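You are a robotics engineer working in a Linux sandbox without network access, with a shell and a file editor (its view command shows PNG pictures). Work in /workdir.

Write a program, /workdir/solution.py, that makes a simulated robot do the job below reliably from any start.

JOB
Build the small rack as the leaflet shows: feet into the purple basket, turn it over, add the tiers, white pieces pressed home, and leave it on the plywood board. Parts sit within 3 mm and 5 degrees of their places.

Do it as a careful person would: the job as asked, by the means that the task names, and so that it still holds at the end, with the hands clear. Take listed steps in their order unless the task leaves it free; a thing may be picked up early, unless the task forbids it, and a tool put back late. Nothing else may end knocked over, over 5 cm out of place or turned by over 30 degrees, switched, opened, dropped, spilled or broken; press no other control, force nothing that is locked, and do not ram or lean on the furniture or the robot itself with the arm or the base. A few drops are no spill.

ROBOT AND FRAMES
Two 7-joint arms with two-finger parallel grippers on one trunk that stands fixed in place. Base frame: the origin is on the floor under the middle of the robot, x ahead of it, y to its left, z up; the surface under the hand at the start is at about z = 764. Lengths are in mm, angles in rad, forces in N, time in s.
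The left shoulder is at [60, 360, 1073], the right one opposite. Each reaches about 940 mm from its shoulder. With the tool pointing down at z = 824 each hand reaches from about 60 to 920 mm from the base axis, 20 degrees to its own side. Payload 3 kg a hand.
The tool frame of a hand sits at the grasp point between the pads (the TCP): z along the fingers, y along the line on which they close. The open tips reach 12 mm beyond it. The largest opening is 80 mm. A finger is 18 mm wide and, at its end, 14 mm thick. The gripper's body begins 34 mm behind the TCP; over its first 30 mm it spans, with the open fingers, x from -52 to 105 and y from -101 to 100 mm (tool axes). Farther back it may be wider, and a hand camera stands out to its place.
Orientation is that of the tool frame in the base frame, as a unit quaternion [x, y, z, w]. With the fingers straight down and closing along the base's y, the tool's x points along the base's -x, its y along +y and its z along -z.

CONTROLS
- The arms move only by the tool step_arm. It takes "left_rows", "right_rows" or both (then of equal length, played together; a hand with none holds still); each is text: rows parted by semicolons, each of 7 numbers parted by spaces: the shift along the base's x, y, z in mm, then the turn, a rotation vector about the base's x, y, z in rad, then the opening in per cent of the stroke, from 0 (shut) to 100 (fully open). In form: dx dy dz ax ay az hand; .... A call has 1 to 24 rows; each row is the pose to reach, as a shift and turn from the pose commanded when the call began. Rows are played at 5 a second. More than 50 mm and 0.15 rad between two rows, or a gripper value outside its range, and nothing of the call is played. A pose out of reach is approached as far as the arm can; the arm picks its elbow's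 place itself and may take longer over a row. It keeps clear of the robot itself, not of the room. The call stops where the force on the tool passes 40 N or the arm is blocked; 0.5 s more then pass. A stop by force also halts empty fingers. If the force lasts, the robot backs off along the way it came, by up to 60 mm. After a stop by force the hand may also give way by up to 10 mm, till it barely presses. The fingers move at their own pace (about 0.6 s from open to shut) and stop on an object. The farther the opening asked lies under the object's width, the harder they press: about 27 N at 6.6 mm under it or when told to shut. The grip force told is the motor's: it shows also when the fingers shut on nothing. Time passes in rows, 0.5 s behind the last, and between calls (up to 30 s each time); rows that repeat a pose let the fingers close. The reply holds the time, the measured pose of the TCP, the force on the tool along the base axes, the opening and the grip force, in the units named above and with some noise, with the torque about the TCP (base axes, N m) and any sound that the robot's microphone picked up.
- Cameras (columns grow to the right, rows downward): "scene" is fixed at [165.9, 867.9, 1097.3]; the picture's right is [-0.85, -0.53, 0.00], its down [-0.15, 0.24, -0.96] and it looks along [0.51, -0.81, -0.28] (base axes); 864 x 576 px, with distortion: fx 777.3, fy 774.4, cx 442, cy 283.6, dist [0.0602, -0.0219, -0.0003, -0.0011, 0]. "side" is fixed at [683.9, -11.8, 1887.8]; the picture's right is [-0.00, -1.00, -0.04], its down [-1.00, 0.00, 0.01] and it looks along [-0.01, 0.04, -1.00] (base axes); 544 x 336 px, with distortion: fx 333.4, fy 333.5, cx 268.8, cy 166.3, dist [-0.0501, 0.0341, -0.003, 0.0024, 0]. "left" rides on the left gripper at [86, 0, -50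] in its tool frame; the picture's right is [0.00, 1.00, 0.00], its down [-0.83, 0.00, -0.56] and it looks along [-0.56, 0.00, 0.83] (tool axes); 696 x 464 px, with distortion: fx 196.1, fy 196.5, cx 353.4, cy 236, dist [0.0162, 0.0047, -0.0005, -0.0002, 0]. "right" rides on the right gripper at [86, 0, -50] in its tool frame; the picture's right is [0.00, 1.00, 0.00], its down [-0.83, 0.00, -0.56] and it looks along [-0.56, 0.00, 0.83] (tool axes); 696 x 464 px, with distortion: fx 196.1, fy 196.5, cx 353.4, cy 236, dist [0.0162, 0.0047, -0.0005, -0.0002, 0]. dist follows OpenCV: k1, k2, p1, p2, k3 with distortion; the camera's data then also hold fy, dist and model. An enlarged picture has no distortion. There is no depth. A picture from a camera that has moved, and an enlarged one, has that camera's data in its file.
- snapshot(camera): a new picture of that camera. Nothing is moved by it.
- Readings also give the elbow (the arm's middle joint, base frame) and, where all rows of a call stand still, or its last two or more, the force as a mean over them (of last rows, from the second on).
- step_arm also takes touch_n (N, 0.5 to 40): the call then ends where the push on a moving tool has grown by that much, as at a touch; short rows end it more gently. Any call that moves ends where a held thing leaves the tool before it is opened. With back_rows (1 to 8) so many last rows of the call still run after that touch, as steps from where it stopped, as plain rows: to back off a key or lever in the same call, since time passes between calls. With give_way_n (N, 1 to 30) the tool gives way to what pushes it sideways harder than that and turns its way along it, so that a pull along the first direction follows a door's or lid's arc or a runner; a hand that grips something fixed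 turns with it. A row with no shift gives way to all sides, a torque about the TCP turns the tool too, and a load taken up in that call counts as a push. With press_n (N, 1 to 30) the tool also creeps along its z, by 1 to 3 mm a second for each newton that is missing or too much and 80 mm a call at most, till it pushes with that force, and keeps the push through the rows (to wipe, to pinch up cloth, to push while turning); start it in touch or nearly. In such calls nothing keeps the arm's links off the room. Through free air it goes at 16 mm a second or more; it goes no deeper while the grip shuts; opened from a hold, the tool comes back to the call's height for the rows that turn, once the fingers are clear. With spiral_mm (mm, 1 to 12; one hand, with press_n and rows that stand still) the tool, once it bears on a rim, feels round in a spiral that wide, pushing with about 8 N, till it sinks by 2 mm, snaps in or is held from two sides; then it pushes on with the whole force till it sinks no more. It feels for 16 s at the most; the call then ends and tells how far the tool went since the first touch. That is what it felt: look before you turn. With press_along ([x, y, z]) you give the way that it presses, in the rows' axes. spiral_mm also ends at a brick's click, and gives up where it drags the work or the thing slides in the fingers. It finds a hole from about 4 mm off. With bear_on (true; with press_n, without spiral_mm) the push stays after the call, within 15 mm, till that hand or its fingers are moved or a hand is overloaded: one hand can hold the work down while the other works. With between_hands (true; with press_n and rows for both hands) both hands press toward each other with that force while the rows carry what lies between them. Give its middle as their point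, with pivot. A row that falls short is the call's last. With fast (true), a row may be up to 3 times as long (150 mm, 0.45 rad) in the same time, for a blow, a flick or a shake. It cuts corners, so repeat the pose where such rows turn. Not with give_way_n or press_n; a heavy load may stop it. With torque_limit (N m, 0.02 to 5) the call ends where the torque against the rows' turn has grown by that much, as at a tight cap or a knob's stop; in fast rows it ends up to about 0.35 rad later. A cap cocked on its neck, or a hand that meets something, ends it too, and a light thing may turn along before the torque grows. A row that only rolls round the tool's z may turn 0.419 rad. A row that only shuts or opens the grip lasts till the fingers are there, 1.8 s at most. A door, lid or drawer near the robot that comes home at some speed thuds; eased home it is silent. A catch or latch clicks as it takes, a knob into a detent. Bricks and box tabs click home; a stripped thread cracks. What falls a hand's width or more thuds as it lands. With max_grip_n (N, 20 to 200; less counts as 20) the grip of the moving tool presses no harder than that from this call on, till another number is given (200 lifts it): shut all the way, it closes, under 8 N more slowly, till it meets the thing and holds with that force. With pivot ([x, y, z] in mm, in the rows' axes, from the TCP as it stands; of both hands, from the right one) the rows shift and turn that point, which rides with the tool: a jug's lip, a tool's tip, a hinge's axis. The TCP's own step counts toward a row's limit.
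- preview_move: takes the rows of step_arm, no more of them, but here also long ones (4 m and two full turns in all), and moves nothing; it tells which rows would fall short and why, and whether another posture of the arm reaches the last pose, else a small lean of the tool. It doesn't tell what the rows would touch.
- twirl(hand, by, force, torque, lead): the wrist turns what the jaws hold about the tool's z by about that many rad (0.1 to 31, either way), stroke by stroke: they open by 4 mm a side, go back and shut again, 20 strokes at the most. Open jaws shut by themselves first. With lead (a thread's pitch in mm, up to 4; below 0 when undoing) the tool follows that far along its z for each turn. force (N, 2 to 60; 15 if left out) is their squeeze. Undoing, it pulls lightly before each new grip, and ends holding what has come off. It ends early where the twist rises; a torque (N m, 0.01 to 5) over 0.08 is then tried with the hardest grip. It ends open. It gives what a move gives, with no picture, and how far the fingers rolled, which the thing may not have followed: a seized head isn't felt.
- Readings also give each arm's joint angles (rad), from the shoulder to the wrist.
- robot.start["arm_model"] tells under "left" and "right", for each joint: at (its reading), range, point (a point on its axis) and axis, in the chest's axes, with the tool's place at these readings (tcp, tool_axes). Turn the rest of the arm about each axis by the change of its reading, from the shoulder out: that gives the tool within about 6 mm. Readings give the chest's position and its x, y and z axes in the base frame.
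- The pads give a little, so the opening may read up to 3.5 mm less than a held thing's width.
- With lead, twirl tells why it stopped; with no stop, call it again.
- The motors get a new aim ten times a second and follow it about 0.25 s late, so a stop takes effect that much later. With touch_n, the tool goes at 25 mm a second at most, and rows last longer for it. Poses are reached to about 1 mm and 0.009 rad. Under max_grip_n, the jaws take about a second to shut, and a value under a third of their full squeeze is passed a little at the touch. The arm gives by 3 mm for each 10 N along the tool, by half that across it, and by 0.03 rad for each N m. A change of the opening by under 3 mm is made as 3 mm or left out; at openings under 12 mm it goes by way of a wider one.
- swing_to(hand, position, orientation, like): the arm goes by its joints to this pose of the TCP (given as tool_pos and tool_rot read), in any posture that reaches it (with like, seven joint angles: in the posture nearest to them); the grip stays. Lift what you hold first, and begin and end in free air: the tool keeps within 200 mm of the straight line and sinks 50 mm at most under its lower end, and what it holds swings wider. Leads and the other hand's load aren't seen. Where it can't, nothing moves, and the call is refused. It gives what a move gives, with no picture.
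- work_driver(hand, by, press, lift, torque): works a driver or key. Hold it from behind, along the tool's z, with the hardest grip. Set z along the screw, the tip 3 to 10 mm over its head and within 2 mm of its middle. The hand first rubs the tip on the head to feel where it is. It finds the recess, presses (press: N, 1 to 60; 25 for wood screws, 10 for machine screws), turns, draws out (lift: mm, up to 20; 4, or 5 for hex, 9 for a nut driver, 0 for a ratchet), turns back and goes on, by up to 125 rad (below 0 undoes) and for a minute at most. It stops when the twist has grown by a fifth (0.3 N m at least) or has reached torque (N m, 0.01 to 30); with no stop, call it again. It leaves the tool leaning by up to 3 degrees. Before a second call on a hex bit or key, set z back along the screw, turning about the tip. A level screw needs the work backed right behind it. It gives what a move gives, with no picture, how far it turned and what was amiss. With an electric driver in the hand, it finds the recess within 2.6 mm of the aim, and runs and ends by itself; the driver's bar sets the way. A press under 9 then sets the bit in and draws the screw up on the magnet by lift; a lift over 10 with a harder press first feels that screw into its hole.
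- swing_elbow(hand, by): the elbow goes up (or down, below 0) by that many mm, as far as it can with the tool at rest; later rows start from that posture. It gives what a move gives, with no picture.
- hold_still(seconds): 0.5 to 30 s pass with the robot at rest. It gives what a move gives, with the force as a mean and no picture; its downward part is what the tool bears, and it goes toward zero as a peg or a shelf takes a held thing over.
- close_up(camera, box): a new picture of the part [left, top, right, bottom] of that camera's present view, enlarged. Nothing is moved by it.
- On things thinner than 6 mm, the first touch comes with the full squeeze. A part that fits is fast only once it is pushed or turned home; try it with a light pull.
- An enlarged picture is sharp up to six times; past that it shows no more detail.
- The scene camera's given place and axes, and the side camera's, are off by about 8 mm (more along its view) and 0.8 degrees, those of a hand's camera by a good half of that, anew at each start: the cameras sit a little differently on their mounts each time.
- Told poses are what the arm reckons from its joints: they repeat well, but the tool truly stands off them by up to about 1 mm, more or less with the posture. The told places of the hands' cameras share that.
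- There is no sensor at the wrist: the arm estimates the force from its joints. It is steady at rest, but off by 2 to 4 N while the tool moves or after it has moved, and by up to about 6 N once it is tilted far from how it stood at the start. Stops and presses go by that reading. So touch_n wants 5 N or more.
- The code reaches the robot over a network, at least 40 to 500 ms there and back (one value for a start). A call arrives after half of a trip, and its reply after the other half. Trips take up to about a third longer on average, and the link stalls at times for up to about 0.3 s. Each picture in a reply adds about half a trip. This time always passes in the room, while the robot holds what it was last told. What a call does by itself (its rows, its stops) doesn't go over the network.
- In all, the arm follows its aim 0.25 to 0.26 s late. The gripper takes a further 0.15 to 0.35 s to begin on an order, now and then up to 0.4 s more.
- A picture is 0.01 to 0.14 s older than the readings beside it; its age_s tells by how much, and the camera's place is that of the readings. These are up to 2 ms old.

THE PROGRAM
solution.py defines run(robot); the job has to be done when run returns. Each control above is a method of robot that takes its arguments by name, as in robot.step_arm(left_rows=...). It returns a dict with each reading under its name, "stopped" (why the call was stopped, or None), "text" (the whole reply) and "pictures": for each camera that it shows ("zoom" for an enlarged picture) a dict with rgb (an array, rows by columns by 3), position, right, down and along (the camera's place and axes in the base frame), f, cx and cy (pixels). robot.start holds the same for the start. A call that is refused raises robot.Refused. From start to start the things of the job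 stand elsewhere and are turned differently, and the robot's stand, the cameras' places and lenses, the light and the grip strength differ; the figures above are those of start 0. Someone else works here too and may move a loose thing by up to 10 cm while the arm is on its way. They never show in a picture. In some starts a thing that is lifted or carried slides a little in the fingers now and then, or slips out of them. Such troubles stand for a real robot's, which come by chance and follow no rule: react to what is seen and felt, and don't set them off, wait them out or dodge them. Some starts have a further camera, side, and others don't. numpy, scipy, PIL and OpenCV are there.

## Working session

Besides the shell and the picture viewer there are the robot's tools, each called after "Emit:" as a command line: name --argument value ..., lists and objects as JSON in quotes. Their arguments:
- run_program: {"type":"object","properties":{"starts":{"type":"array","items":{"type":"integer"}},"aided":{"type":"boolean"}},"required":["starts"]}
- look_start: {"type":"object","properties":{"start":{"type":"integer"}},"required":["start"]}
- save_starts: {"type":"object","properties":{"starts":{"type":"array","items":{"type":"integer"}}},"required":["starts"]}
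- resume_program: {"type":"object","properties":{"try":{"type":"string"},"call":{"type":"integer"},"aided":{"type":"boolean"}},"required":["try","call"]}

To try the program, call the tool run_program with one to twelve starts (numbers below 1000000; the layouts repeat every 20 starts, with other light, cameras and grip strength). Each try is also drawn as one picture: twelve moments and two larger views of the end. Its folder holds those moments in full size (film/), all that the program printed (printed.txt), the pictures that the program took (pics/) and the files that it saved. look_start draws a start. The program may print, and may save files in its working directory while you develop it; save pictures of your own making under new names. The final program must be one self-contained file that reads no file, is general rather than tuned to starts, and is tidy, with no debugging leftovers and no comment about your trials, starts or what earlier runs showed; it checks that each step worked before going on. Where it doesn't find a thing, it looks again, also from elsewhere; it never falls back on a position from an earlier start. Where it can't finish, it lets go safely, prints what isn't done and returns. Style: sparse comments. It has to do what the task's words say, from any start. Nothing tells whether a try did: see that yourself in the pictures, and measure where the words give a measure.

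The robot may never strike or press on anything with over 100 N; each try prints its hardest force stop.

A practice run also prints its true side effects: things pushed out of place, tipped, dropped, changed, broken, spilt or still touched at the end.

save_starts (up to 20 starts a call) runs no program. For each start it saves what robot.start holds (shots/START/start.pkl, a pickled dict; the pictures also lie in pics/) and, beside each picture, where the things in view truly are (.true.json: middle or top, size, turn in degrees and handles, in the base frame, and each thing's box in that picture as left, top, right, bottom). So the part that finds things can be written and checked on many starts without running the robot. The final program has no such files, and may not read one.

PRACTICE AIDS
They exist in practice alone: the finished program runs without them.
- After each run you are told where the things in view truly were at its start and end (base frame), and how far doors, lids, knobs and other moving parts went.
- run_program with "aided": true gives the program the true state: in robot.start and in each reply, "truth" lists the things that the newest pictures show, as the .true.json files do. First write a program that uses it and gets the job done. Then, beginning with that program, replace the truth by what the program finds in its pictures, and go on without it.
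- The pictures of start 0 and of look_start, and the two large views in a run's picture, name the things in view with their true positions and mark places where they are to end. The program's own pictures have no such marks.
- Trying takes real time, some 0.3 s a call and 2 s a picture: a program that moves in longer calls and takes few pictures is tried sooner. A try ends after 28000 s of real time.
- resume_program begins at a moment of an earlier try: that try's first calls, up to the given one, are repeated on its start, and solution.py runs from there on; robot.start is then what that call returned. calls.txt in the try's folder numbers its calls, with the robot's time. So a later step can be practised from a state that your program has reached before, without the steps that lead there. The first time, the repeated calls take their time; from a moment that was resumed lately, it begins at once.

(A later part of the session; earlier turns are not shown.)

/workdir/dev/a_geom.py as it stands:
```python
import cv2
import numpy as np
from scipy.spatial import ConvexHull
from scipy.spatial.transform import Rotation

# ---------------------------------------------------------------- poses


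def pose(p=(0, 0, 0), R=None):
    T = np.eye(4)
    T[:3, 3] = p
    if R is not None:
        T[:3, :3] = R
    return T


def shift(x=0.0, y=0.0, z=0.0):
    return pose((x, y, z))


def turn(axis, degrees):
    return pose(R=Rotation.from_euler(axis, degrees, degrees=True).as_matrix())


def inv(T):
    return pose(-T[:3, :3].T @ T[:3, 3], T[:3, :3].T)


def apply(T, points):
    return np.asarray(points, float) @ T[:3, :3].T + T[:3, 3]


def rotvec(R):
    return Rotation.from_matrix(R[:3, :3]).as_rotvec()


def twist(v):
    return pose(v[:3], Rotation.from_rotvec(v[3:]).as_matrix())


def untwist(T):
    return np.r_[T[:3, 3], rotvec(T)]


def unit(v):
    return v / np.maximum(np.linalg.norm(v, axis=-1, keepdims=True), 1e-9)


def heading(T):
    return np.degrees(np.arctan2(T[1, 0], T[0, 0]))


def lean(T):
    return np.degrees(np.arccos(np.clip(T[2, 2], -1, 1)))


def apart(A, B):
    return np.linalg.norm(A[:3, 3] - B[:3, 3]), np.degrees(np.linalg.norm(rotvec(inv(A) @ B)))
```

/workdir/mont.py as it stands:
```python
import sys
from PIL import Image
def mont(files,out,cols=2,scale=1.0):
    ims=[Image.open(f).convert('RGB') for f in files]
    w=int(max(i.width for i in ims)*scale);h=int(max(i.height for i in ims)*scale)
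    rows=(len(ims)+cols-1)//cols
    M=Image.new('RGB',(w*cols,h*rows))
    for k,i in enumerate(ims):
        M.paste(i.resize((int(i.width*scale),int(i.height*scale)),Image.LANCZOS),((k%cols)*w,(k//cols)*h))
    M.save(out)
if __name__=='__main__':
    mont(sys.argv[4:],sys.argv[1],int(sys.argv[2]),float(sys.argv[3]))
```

View /workdir/tmp/m1.png

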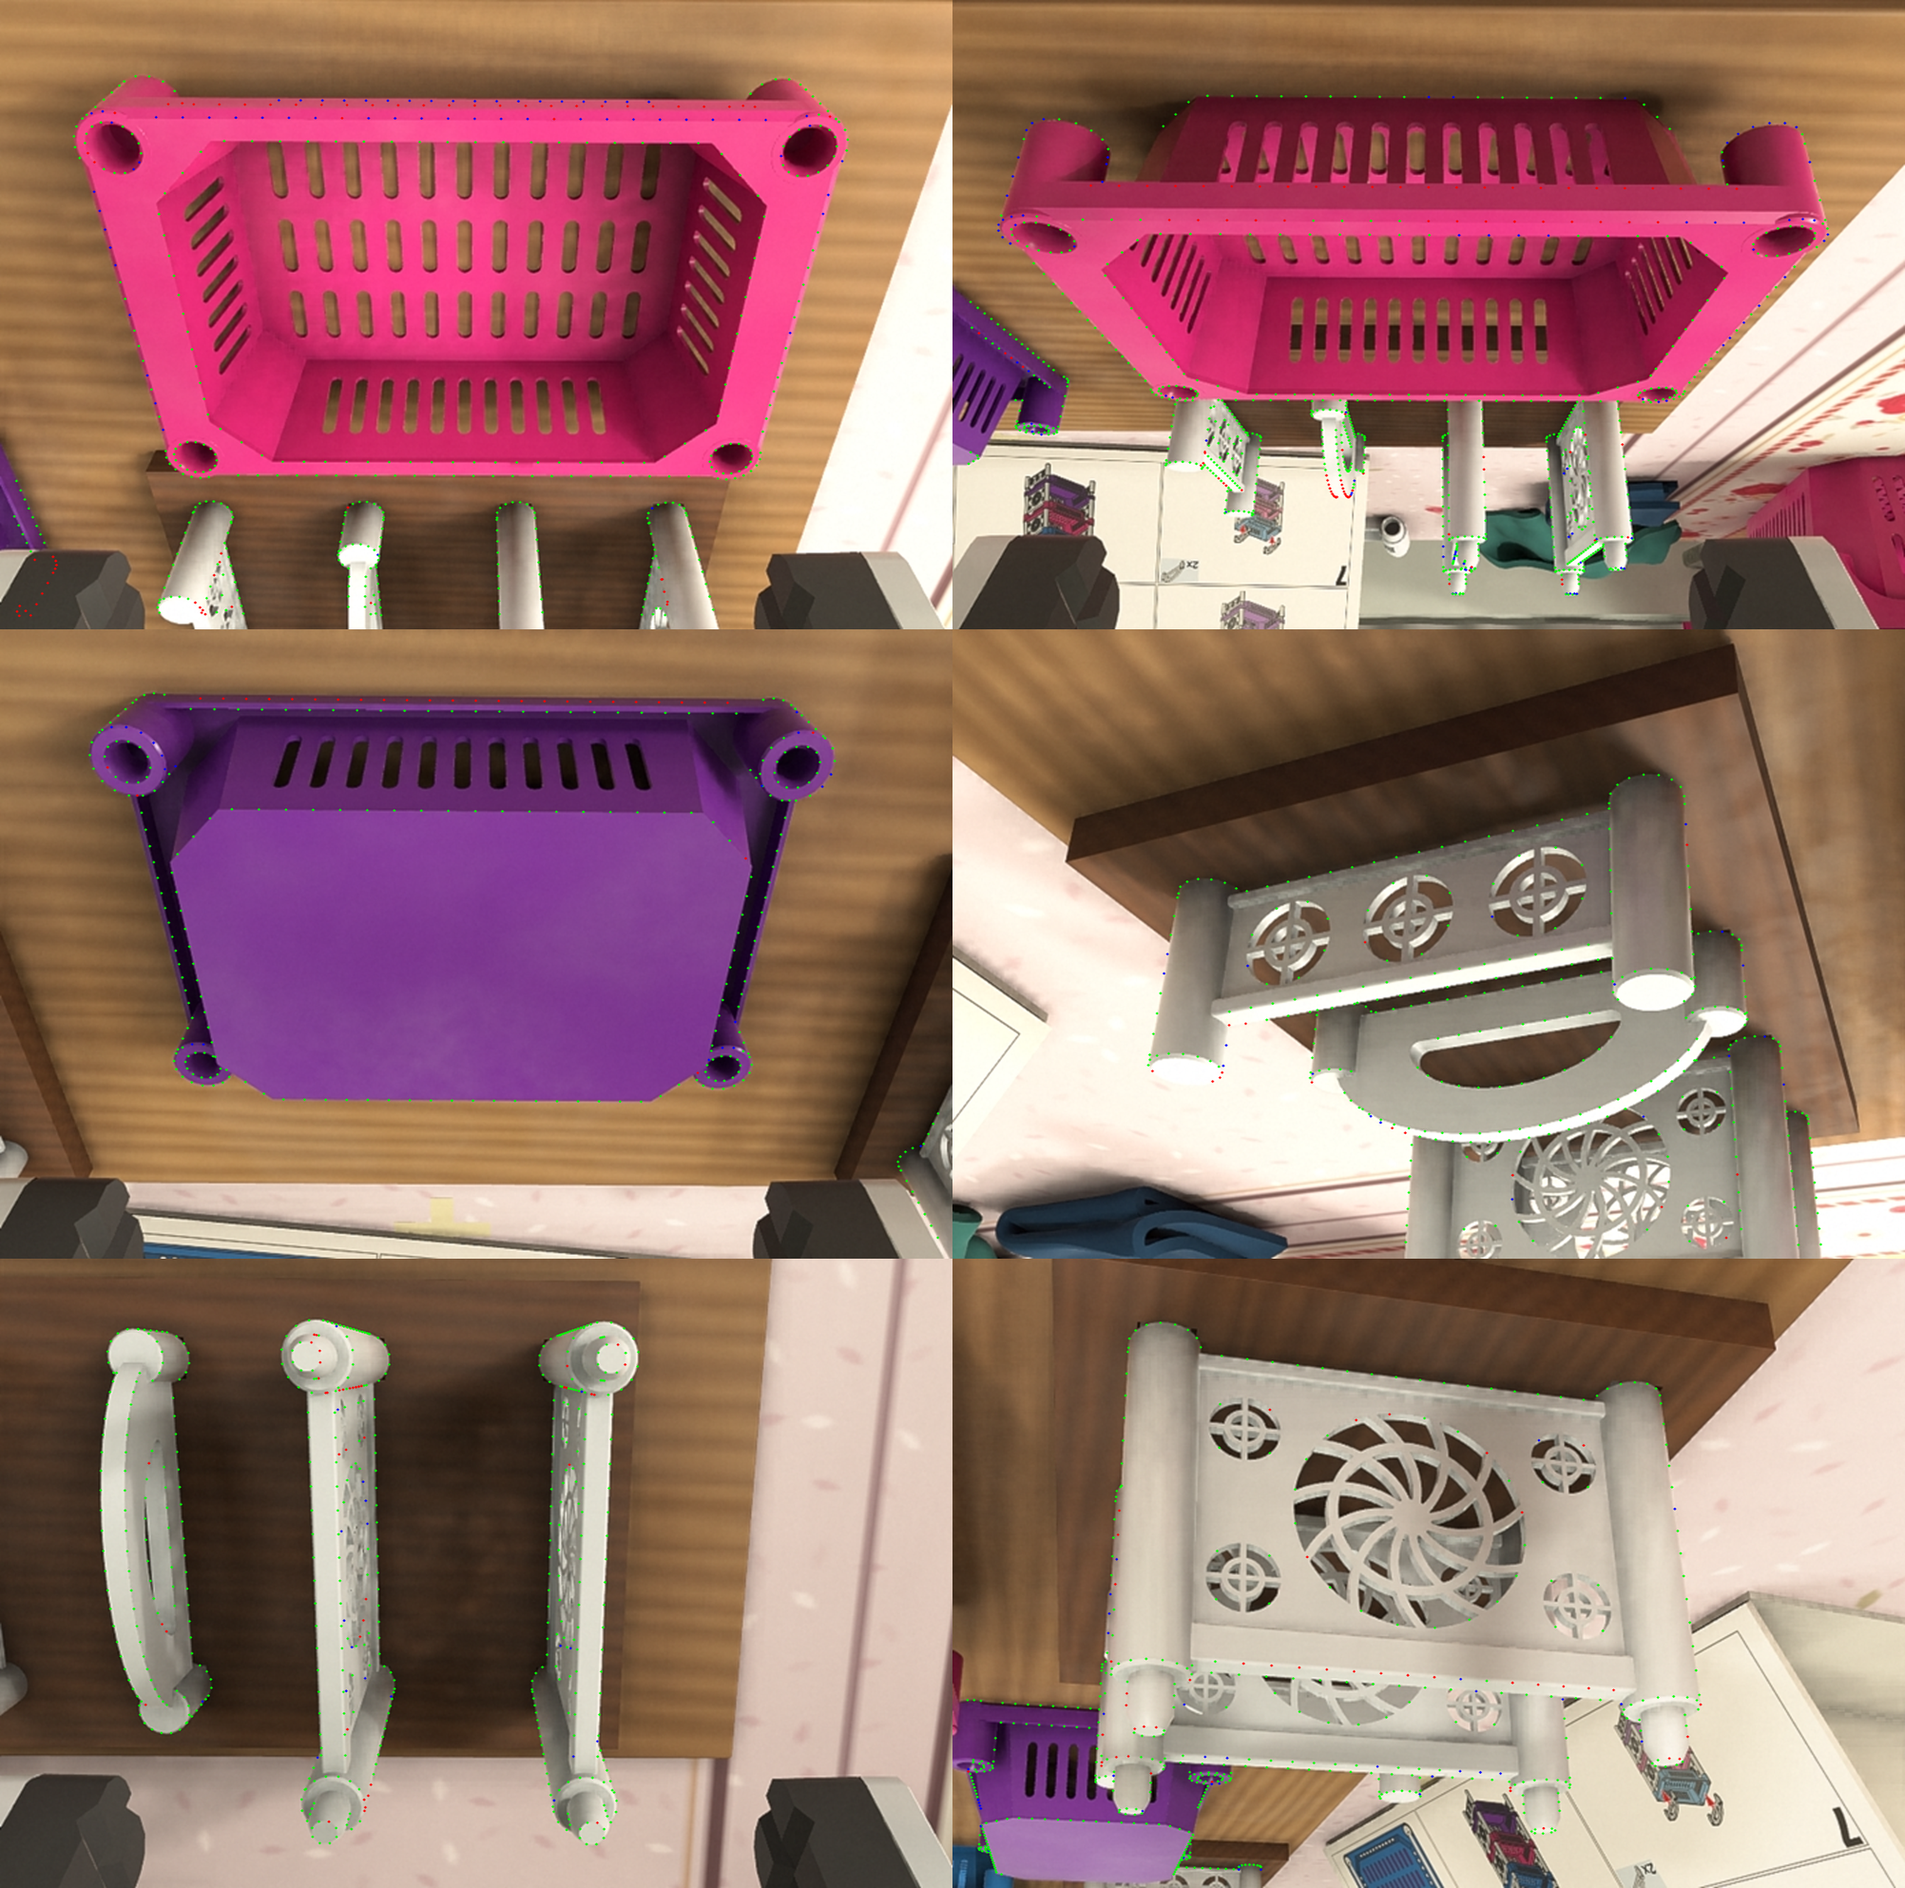

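```bash
cd /workdir; cat > dev/lib1.py <<'EOF'
import pickle
DOWN=turn('y',180)
class Bot:
    def __init__(s,robot):
        s.r=robot; s.last=dict(robot.start); s.cmd={}; s.grip={}; s.n=0
        for h in('left','right'):
            s.sync(h); s.grip[h]=min(100,s.last[h+'_finger_gap']/0.8) if s.last[h+'_gripper_force']<5 else 0
    def tool(s,h): return pose(s.last[h+'_tool_pos'],Rotation.from_quat(s.last[h+'_tool_rot']).as_matrix())
    def sync(s,h): s.cmd[h]=s.tool(h)
    def take(s,r): s.last.update(r); return r
    def brief(s,h,r,tag=''):
        e=s.tool(h)[:3,3]-s.cmd[h][:3,3]; a=np.degrees(rotvec(s.tool(h)@inv(s.cmd[h])))
        extra=[l for l in r['text'].split('\n') if not l.startswith(('left_','right_','chest','t:','left joints','right joints'))]
        print('%-10s t%.0f %s p%s e%s a%s F%s M%s gap%.1f g%.0f'%(tag,r['t'],h[0],r[h+'_tool_pos'],e.round(1),a.round(1),r[h+'_contact_force'],r[h+'_moment'],r[h+'_finger_gap'],r[h+'_gripper_force']),r['stopped'] or '',extra or '')
    def move(s,h,T=None,gap=None,step=40,turn_=0.12,hold=0,tag='',**kw):
        A=s.cmd[h]; T=A if T is None else T
        if gap is not None: s.grip[h]=gap/0.8
        d=T[:3,3]-A[:3,3]; w=rotvec(T@inv(A))
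        n=max(1,int(np.ceil(np.linalg.norm(d)/step)),int(np.ceil(np.linalg.norm(w)/turn_))); done=0
        while done<n:
            k=min(24-hold,n-done)
            rows=['%.2f %.2f %.2f %.5f %.5f %.5f %.1f'%(*(d*i/n),*(w*i/n),s.grip[h]) for i in range(1,k+1)]
            if done+k==n: rows+=[rows[-1]]*hold
            r=s.take(s.r.step_arm(**{h+'_rows':';'.join(rows)},**kw))
            s.cmd[h]=pose(s.cmd[h][:3,3]+d*k/n,twist(np.r_[0,0,0,w*k/n])[:3,:3]@s.cmd[h][:3,:3]); done+=k
            if r['stopped']: break
        s.brief(h,r,tag)
        if r['stopped'] or 'press_n' in kw or 'give_way_n' in kw or apart(s.cmd[h],s.tool(h))[0]>3: s.sync(h)
        return r
    def rel(s,h,x=0,y=0,z=0,**kw): return s.move(h,shift(x,y,z)@s.cmd[h],**kw)
    def shot(s,cam,pt,z,name):
        if cam in('left','right'):
            C=s.tool(cam)@pose((86,0,-50),np.array([[0,1,0],[-0.827,0,-0.562],[-0.562,0,0.827]]).T); f,cx,cy,W,H=196.1,353.4,236,696,464
        else:
            p=SCENE; C=pose(p['position'],np.array([p['right'],p['down'],p['along']]).T); f,cx,cy,W,H=p['f'],p['cx'],p['cy'],864,576
        c=apply(inv(C),pt); u=f*c[:2]/c[2]+[cx,cy]; w,hh=W/2/z,H/2/z
        u=np.clip(u,[w,hh],[W-w,H-hh])
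        r=s.r.close_up(camera=cam,box=[float(u[0]-w),float(u[1]-hh),float(u[0]+w),float(u[1]+hh)])
        pic=r['pictures']['zoom']; pic['hand']=cam; pic['truth']=r.get('truth'); pic['gaps']={h:s.last[h+'_finger_gap'] for h in s.cmd}; pic['tools']={h:s.tool(h) for h in s.cmd}
        s.n+=1; name='v%02d_%s'%(s.n,name)
        pickle.dump(pic,open(name+'.pkl','wb')); cv2.imwrite(name+'.png',pic['rgb'][...,::-1])
        for t in r.get('truth') or []:
            if 'centre' in t and np.linalg.norm(np.array(t['centre'])-pt)<130 and 'board' not in t['name']: print('      ',t['name'],t['centre'],t['yaw'],t.get('tilt'),t.get('foot_top_z'))
        return pic
SCENE=dict(position=[165.9,867.9,1097.3],right=[-0.8498,-0.5271,0],down=[-0.1499,0.2417,-0.9587],along=[0.5054,-0.8147,-0.2844],f=777.3,cx=442,cy=283.6)
EOF
cat dev/a_geom.py dev/lib1.py > solution.py; cat >> solution.py <<'EOF'
def run(robot):
    b=Bot(robot)
    for h,y0,y1,off in (('left',235,145,(0,0)),('right',-115,-25,(1.5,-1.5))):
        b.move(h,shift(765,y0,900)@DOWN,gap=30,tag='above')
        b.move(h,shift(765,y0,818)@DOWN,step=20,hold=2,tag='down')
        b.move(h,gap=0,hold=3,tag='shut')
        b.shot('scene',[765,y0,810],6,'grip')
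        b.rel(h,z=20,step=5,tag='lift'); b.rel(h,z=50,tag='lift')
        b.shot(h,[720,y0,860],1.6,'held')
        b.move(h,shift(705+off[0],y1+off[1],880)@DOWN,tag='over')
        b.move(h,shift(705+off[0],y1+off[1],850)@DOWN,step=15,hold=2,tag='near')
        b.shot(h,[670,y1,810],2,'near')
        b.shot('scene',[705,y1,810],6,'near')
        if h=='left':
            for i in range(12): b.rel(h,z=-1.5,hold=2,tag='push')
        else:
            b.rel(h,z=-20,step=2,touch_n=6,tag='touch')
            b.move(h,hold=8,press_n=15,tag='press15')
            b.move(h,hold=8,press_n=28,tag='press28')
        b.shot('scene',[705,y1,810],6,'in')
        b.move(h,gap=16,hold=2,tag='open')
        b.rel(h,z=80,tag='up')
        b.shot('scene',[705,y1,810],6,'done')
        b.move(h,shift(650,y0*1.5,1000)@DOWN,tag='away')
    h='left'
    b.move(h,shift(705,145,900)@DOWN,gap=20,tag='above')
    b.move(h,shift(705,145,833)@DOWN,step=20,hold=2,tag='down')
    b.move(h,gap=0,hold=3,tag='shut')
    b.rel(h,z=20,step=5,tag='lift'); b.rel(h,z=80,tag='lift')
    b.shot('scene',[705,60,900],4,'lifted')
EOF
```

```text
(no output)
```

Emit:
run_program --starts '[0]' --aided true

```text
start 0: the program ran to its end; ended at 71 s after 53 calls; force stops 0; side effects: mr foot1 is still touched; mr foot2 does not stay where it was left; picture: runs/005_start0/film.png
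truly, at the start (base frame, mm): plywood board top [685.0, 60.0, 772.0], turned -90.0 degrees; purple basket middle [705.0, 60.0, 795.0], turned -90.0 degrees; small pink basket middle [597.0, 335.0, 795.0], turned -90.0 degrees; small blue basket middle [597.0, -215.0, 795.0], turned -90.0 degrees; small foot panel middle [765.0, 235.0, 801.0], turned -90.0 degrees; small foot panel middle [765.0, -115.0, 801.0], turned -90.0 degrees; small side panel middle [765.0, 355.0, 821.0], turned -90.0 degrees; small side panel middle [765.0, -235.0, 821.0], turned -90.0 degrees; small side panel middle [765.0, 415.0, 821.0], turned -90.0 degrees; small side panel middle [765.0, -295.0, 821.0], turned -90.0 degrees; arched handle middle [765.0, 295.0, 800.0], turned -90.0 degrees; arched handle middle [765.0, -175.0, 800.0], turned -90.0 degrees; rack parts board middle [685.0, 60.0, 774.0], turned -90.0 degrees
truly, at the end (base frame, mm): plywood board top [685.0, 60.0, 772.0], turned -90.0 degrees; purple basket middle [709.0, 62.0, 885.0], turned -90.0 degrees; small pink basket middle [597.0, 335.0, 795.0], turned -90.0 degrees; small blue basket middle [597.0, -215.0, 795.0], turned -90.0 degrees; small foot panel middle [709.0, 145.0, 922.0], turned -90.0 degrees; small foot panel middle [709.0, -25.0, 895.0], turned -90.0 degrees; small side panel middle [765.0, 355.0, 821.0], turned -90.0 degrees; small side panel middle [765.0, -235.0, 821.0], turned -90.0 degrees; small side panel middle [765.0, 415.0, 821.0], turned -90.0 degrees; small side panel middle [765.0, -295.0, 821.0], turned -90.0 degrees; arched handle middle [765.0, 295.0, 800.0], turned -90.0 degrees; arched handle middle [765.0, -175.0, 800.0], turned -90.0 degrees; rack parts board middle [685.0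, 60.0, 774.0], turned -90.0 degrees; rack leaflet middle [993.0, 76.0, 897.0], turned -98.0 degrees
 g27  
       purple basket [706.0, 60.0, 795.0] -90.0 180 [772.0, 818.0]
       small foot panel [706.0, -26.0, 832.0] -90.0 2 [804.0, 861.0]
       purple basket [706.0, 60.0, 795.0] -90.0 180 [772.0, 818.0]
       small foot panel [706.0, -26.0, 832.0] -90.0 2 [804.0, 861.0]
touch      t50 r p[707.1, -26.0, 840.5] e[ 0.6  0.5 10.5] a[ 0.   0.  -0.1] F[-2.2, -1.4, 1.7] M[0.14, -0.19, -0.01] gap4.9 g27 stopped in row 8 (right hand): the force on the tool changed by as much as was asked; the commanded pose now lies on the row's line, as far along as the tool got ["stopped in row 8 (right hand): the force on the tool changed by as much as was asked; the commanded pose now lies on the row's line, as far along as the tool got"]
press15    t53 r p[707.2, -25.5, 837.1] e[ 0.1  0.5 -3.4] a[ 0.2 -0.2  0. ] F[-4.4, -3.8, 14.7] M[0.3, -0.07, 0.02] gap4.9 g27  
press28    t55 r p[708.8, -25.4, 833.5] e[ 1.6  0.1 -3.6] a[ 0.2 -0.3  0.1] F[-7.5, -5.3, 27.5] M[0.24, -0.14, 0.06] gap4.9 g27  ['heard: snap']
       purple basket [709.0, 60.0, 795.0] -90.0 180 [772.0, 818.0]
       small foot panel [709.0, -25.0, 816.0] -90.0 0 [788.0, 844.0]
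open       t58 r p[708.8, -25.4, 832.5] e[ 0.  0. -1.] a[0. 0. 0.] F[-1.8, -1.3, -0.1] M[0.04, -0.13, -0.03] gap15.7 g0  
up         t59 r p[706.6, -26.8, 897.1] e[ -2.2  -1.4 -16.4] a[-0.2  0.3  0. ] F[-1.9, -1.3, -1.0] M[0.01, -0.03, 0.0] gap15.7 g0  
       purple basket [709.0, 61.0, 795.0] -90.0 180 [772.0, 818.0]
       small foot panel [710.0, -24.0, 816.0] -90.0 0 [788.0, 844.0]
away       t61 r p[649.3, -172.6, 1000.2] e[-0.7 -0.1  0.2] a[ 0.   0.1 -0. ] F[-1.3, -1.3, -0.6] M[0.07, -0.01, 0.13] gap15.7 g0  
above      t64 l p[705.2, 146.2, 900.3] e[0.2 1.2 0.3] a[ 0.  -0.1 -0.1] F[-0.2, -0.4, 1.2] M[0.04, 0.13, -0.03] gap20.3 g0  
down       t66 l p[705.8, 145.0, 833.9] e[0.8 0.  0.9] a[ 0.  -0.1 -0.1] F[-0.6, 1.1, 0.7] M[-0.36, 0.17, -0.08] gap20.3 g0  
shut       t68 l p[705.5, 145.0, 833.3] e[0.5 0.  0.3] a[ 0.  -0.1 -0.1] F[-0.4, 1.1, 0.7] M[-0.25, 0.16, 0.01] gap5.9 g27  
lift       t70 l p[705.3, 145.1, 853.6] e[0.3 0.1 0.6] a[ 0.1 -0.1 -0.1] F[-0.5, 1.2, 0.0] M[-0.16, 0.06, 0.13] gap5.9 g27  
lift       t71 l p[705.1, 145.1, 933.6] e[0.1 0.1 0.6] a[ 0.1 -0.1 -0.1] F[-0.2, 0.9, -0.5] M[-0.15, -0.02, 0.0] gap5.9 g27  
       purple basket [709.0, 62.0, 885.0] -90.0 173 [850.0, 920.0]
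       small foot panel [709.0, 145.0, 923.0] -90.0 1 [894.0, 951.0]
       small foot panel [709.0, -25.0, 895.0] -90.0 7 [866.0, 924.0]
```

```bash
cd /workdir/runs/005_start0; head -50 printed.txt | cut -c1-200; ls *.png; python3 ../../mont.py ../../tmp/m1.png 3 0.7 v01* v02*g v03*g v04*g v05*g v06*g v13*g 2>/dev/null || python3 ../../mont.py ../../tmp/m1.png 3 0.7 v01*.png v02*.png v03*.png v04*.png v05*.png v13*.png
```

```text
above      t2 l p[765.2, 235.4, 900.6] e[0.2 0.4 0.6] a[-0.1  0.  -0. ] F[-1.0, 1.1, 0.5] M[-0.06, 0.02, -0.2] gap30.1 g0  
down       t4 l p[764.8, 234.8, 817.7] e[-0.2 -0.2 -0.3] a[ 0.  -0.1  0. ] F[-0.6, 0.5, 1.3] M[-0.08, 0.02, -0.05] gap30.1 g0  
shut       t6 l p[764.8, 234.8, 817.8] e[-0.2 -0.2 -0.2] a[ 0.  -0.1  0. ] F[-0.7, 0.5, 1.3] M[-0.09, -0.01, -0.06] gap5.2 g27  
       small foot panel [765.0, 235.0, 801.0] -90.0 1 [773.0, 829.0]
       small side panel [765.0, 355.0, 821.0] -90.0 0 [773.0, 869.0]
       arched handle [765.0, 295.0, 800.0] -90.0 0 [773.0, 827.0]
lift       t8 l p[765.2, 235.4, 837.5] e[ 0.2  0.4 -0.5] a[ 0.  -0.1  0. ] F[0.4, -0.1, 0.3] M[0.05, 0.11, -0.09] gap5.2 g27  
lift       t9 l p[764.7, 235.0, 888.2] e[-0.3  0.   0.2] a[ 0.  -0.1  0. ] F[-0.1, 0.6, -0.1] M[0.04, 0.33, 0.13] gap5.2 g27  
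       small foot panel [765.0, 235.0, 871.0] -90.0 1 [843.0, 899.0]
       arched handle [765.0, 295.0, 800.0] -90.0 0 [773.0, 827.0]
over       t11 l p[704.9, 146.1, 880.1] e[-0.1  1.1  0.1] a[ 0.  -0.1  0. ] F[-0.1, 0.9, 0.6] M[-0.27, 0.26, -0.1] gap5.2 g27  
near       t12 l p[705.1, 145.1, 849.6] e[ 0.1  0.1 -0.4] a[ 0.  -0.1  0. ] F[-0.5, 0.9, 1.5] M[-0.2, 0.13, 0.08] gap5.2 g27  
       purple basket [705.0, 60.0, 795.0] -90.0 180 [772.0, 818.0]
       small foot panel [705.0, 145.0, 833.0] -90.0 0 [805.0, 861.0]
       purple basket [705.0, 60.0, 795.0] -90.0 180 [772.0, 818.0]
       small foot panel [705.0, 145.0, 833.0] -90.0 0 [805.0, 861.0]
push       t14 l p[705.1, 145.3, 848.5] e[0.1 0.3 0. ] a[ 0.  -0.1  0. ] F[-0.4, 0.9, 1.8] M[-0.2, 0.06, 0.0] gap5.2 g26  
push       t16 l p[705.0, 145.2, 846.5] e[ 0.   0.2 -0.5] a[ 0.  -0.1  0. ] F[-0.5, 0.7, 2.3] M[-0.15, 0.11, -0.16] gap5.2 g27  
push       t17 l p[705.0, 145.1, 845.5] e[0.  0.1 0. ] a[ 0.  -0.1  0. ] F[-0.5, 0.6, 2.3] M[-0.18, 0.06, -0.05] gap5.2 g28  
push       t18 l p[705.1, 144.9, 844.2] e[ 0.1 -0.1  0.2] a[ 0.  -0.1  0. ] F[-0.3, 0.2, 2.4] M[-0.05, 0.08, -0.01] gap5.2 g27  
push       t20 l p[705.0, 145.1, 842.8] e[0.  0.1 0.3] a[ 0.  -0.1  0. ] F[0.0, 0.5, 2.5] M[-0.09, 0.13, 0.03] gap5.2 g27  
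push       t21 l p[705.3, 145.0, 841.7] e[0.3 0.  0.7] a[ 0.  -0.1  0. ] F[-0.5, 0.8, 5.1] M[-0.19, 0.11, 0.03] gap5.2 g27  
push       t22 l p[705.4, 145.0, 841.3] e[0.4 0.  1.8] a[ 0.  -0.1  0. ] F[-1.0, 0.9, 6.0] M[-0.19, 0.14, -0.06] gap5.2 g27  
push       t24 l p[705.5, 144.9, 840.6] e[ 0.5 -0.1  2.6] a[ 0.  -0.1  0. ] F[-1.6, 1.0, 7.3] M[-0.17, 0.12, -0.09] gap5.2 g27  
push       t25 l p[705.8, 144.8, 840.1] e[ 0.8 -0.2  3.6] a[ 0.  -0.1  0. ] F[-2.2, 1.3, 9.5] M[-0.16, 0.14, -0.1] gap5.2 g27  
push       t26 l p[705.8, 144.8, 840.1] e[0.  0.  1.5] a[-0.1 -0.2 -0. ] F[-2.0, 0.4, 11.4] M[-0.2, 0.02, -0.09] gap5.2 g28  
push       t28 l p[705.9, 144.5, 838.9] e[ 0.1 -0.3  1.8] a[-0.1 -0.2 -0. ] F[-0.6, 0.9, 12.3] M[0.02, 0.24, -0.14] gap5.2 g27  
push       t29 l p[706.2, 144.3, 838.1] e[ 0.4 -0.5  2.5] a[-0.1 -0.2 -0. ] F[-2.8, 0.5, 14.1] M[-0.01, 0.17, -0.02] gap5.2 g27  
       purple basket [706.0, 60.0, 795.0] -90.0 180 [772.0, 818.0]
       small foot panel [706.0, 144.0, 822.0] -90.0 1 [793.0, 850.0]
open       t31 l p[706.1, 144.4, 838.1] e[ 0.3 -0.4  2.5] a[-0.1 -0.2 -0. ] F[-0.3, 0.3, 2.4] M[0.04, 0.09, -0.03] gap16.1 g0  
up         t32 l p[704.9, 145.1, 911.5] e[-0.9  0.3 -4.1] a[0.  0.3 0. ] F[0.2, 0.1, 0.2] M[-0.13, 0.08, -0.06] gap16.1 g0  
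       purple basket [706.0, 60.0, 795.0] -90.0 180 [772.0, 818.0]
       small foot panel [706.0, 145.0, 822.0] -90.0 1 [793.0, 850.0]
away       t35 l p[650.1, 352.1, 1000.1] e[ 0.1 -0.4  0.1] a[-0.2 -0.1 -0.2] F[-0.4, -0.3, -0.1] M[-0.14, 0.14, -0.02] gap16.1 g0  
above      t37 r p[765.0, -114.4, 899.5] e[ 0.   0.6 -0.5] a[ 0.   0.1 -0.1] F[-1.6, -2.1, -0.2] M[0.16, -0.04, 0.02] gap30.4 g0  
down       t39 r p[764.7, -115.1, 818.2] e[-0.3 -0.1  0.2] a[ 0.1  0.  -0.1] F[-1.9, -1.8, 0.6] M[0.22, -0.11, -0.01] gap30.4 g0  
shut       t41 r p[764.7, -115.1, 818.3] e[-0.3 -0.1  0.3] a[ 0.1  0.  -0.1] F[-1.9, -1.7, 0.5] M[0.21, -0.13, -0.01] gap4.9 g28  
       small foot panel [765.0, -115.0, 801.0] -90.0 2 [773.0, 829.0]
       small side panel [765.0, -235.0, 821.0] -90.0 0 [773.0, 869.0]
       arched handle [765.0, -175.0, 800.0] -90.0 0 [773.0, 827.0]
lift       t43 r p[765.0, -115.0, 837.5] e[ 0.   0.  -0.5] a[ 0.1  0.  -0.1] F[-2.3, -2.1, -2.0] M[0.13, -0.1, -0.11] gap4.9 g27  
lift       t44 r p[765.3, -114.9, 887.6] e[ 0.3  0.1 -0.4] a[ 0.1  0.1 -0.1] F[-1.9, -2.3, 0.2] M[0.13, -0.07, 0.06] gap4.9 g27  
       small foot panel [765.0, -115.0, 871.0] -90.0 2 [843.0, 899.0]
       arched handle [765.0, -175.0, 800.0] -90.0 0 [773.0, 827.0]
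over       t46 r p[706.9, -27.1, 879.9] e[ 0.4 -0.6 -0.1] a[ 0.   0.  -0.1] F[-1.3, -2.1, -1.1] M[0.2, -0.12, 0.19] gap4.9 g27  
near       t47 r p[706.2, -25.9, 849.4] e[-0.3  0.6 -0.6] a[ 0.1  0.  -0.1] F[-2.7, -1.0, 1.6] M[0.05, -0.22, -0.02] gap4.9 g27  
       purple basket [706.0, 60.0, 795.0] -90.0 180 [772.0, 818.0]
       small foot panel [706.0, -26.0, 832.0] -90.0 2 [804.0, 861.0]
       purple basket [706.0, 60.0, 795.0] -90.0 180 [772.0, 818.0]
film.png
v01_grip.png
v02_held.png
v03_near.png
v04_near.png
v05_in.png
v06_done.png
v07_grip.png
v08_held.png
v09_near.png
v10_near.png
v11_in.png
v12_done.png
v13_lifted.png
```

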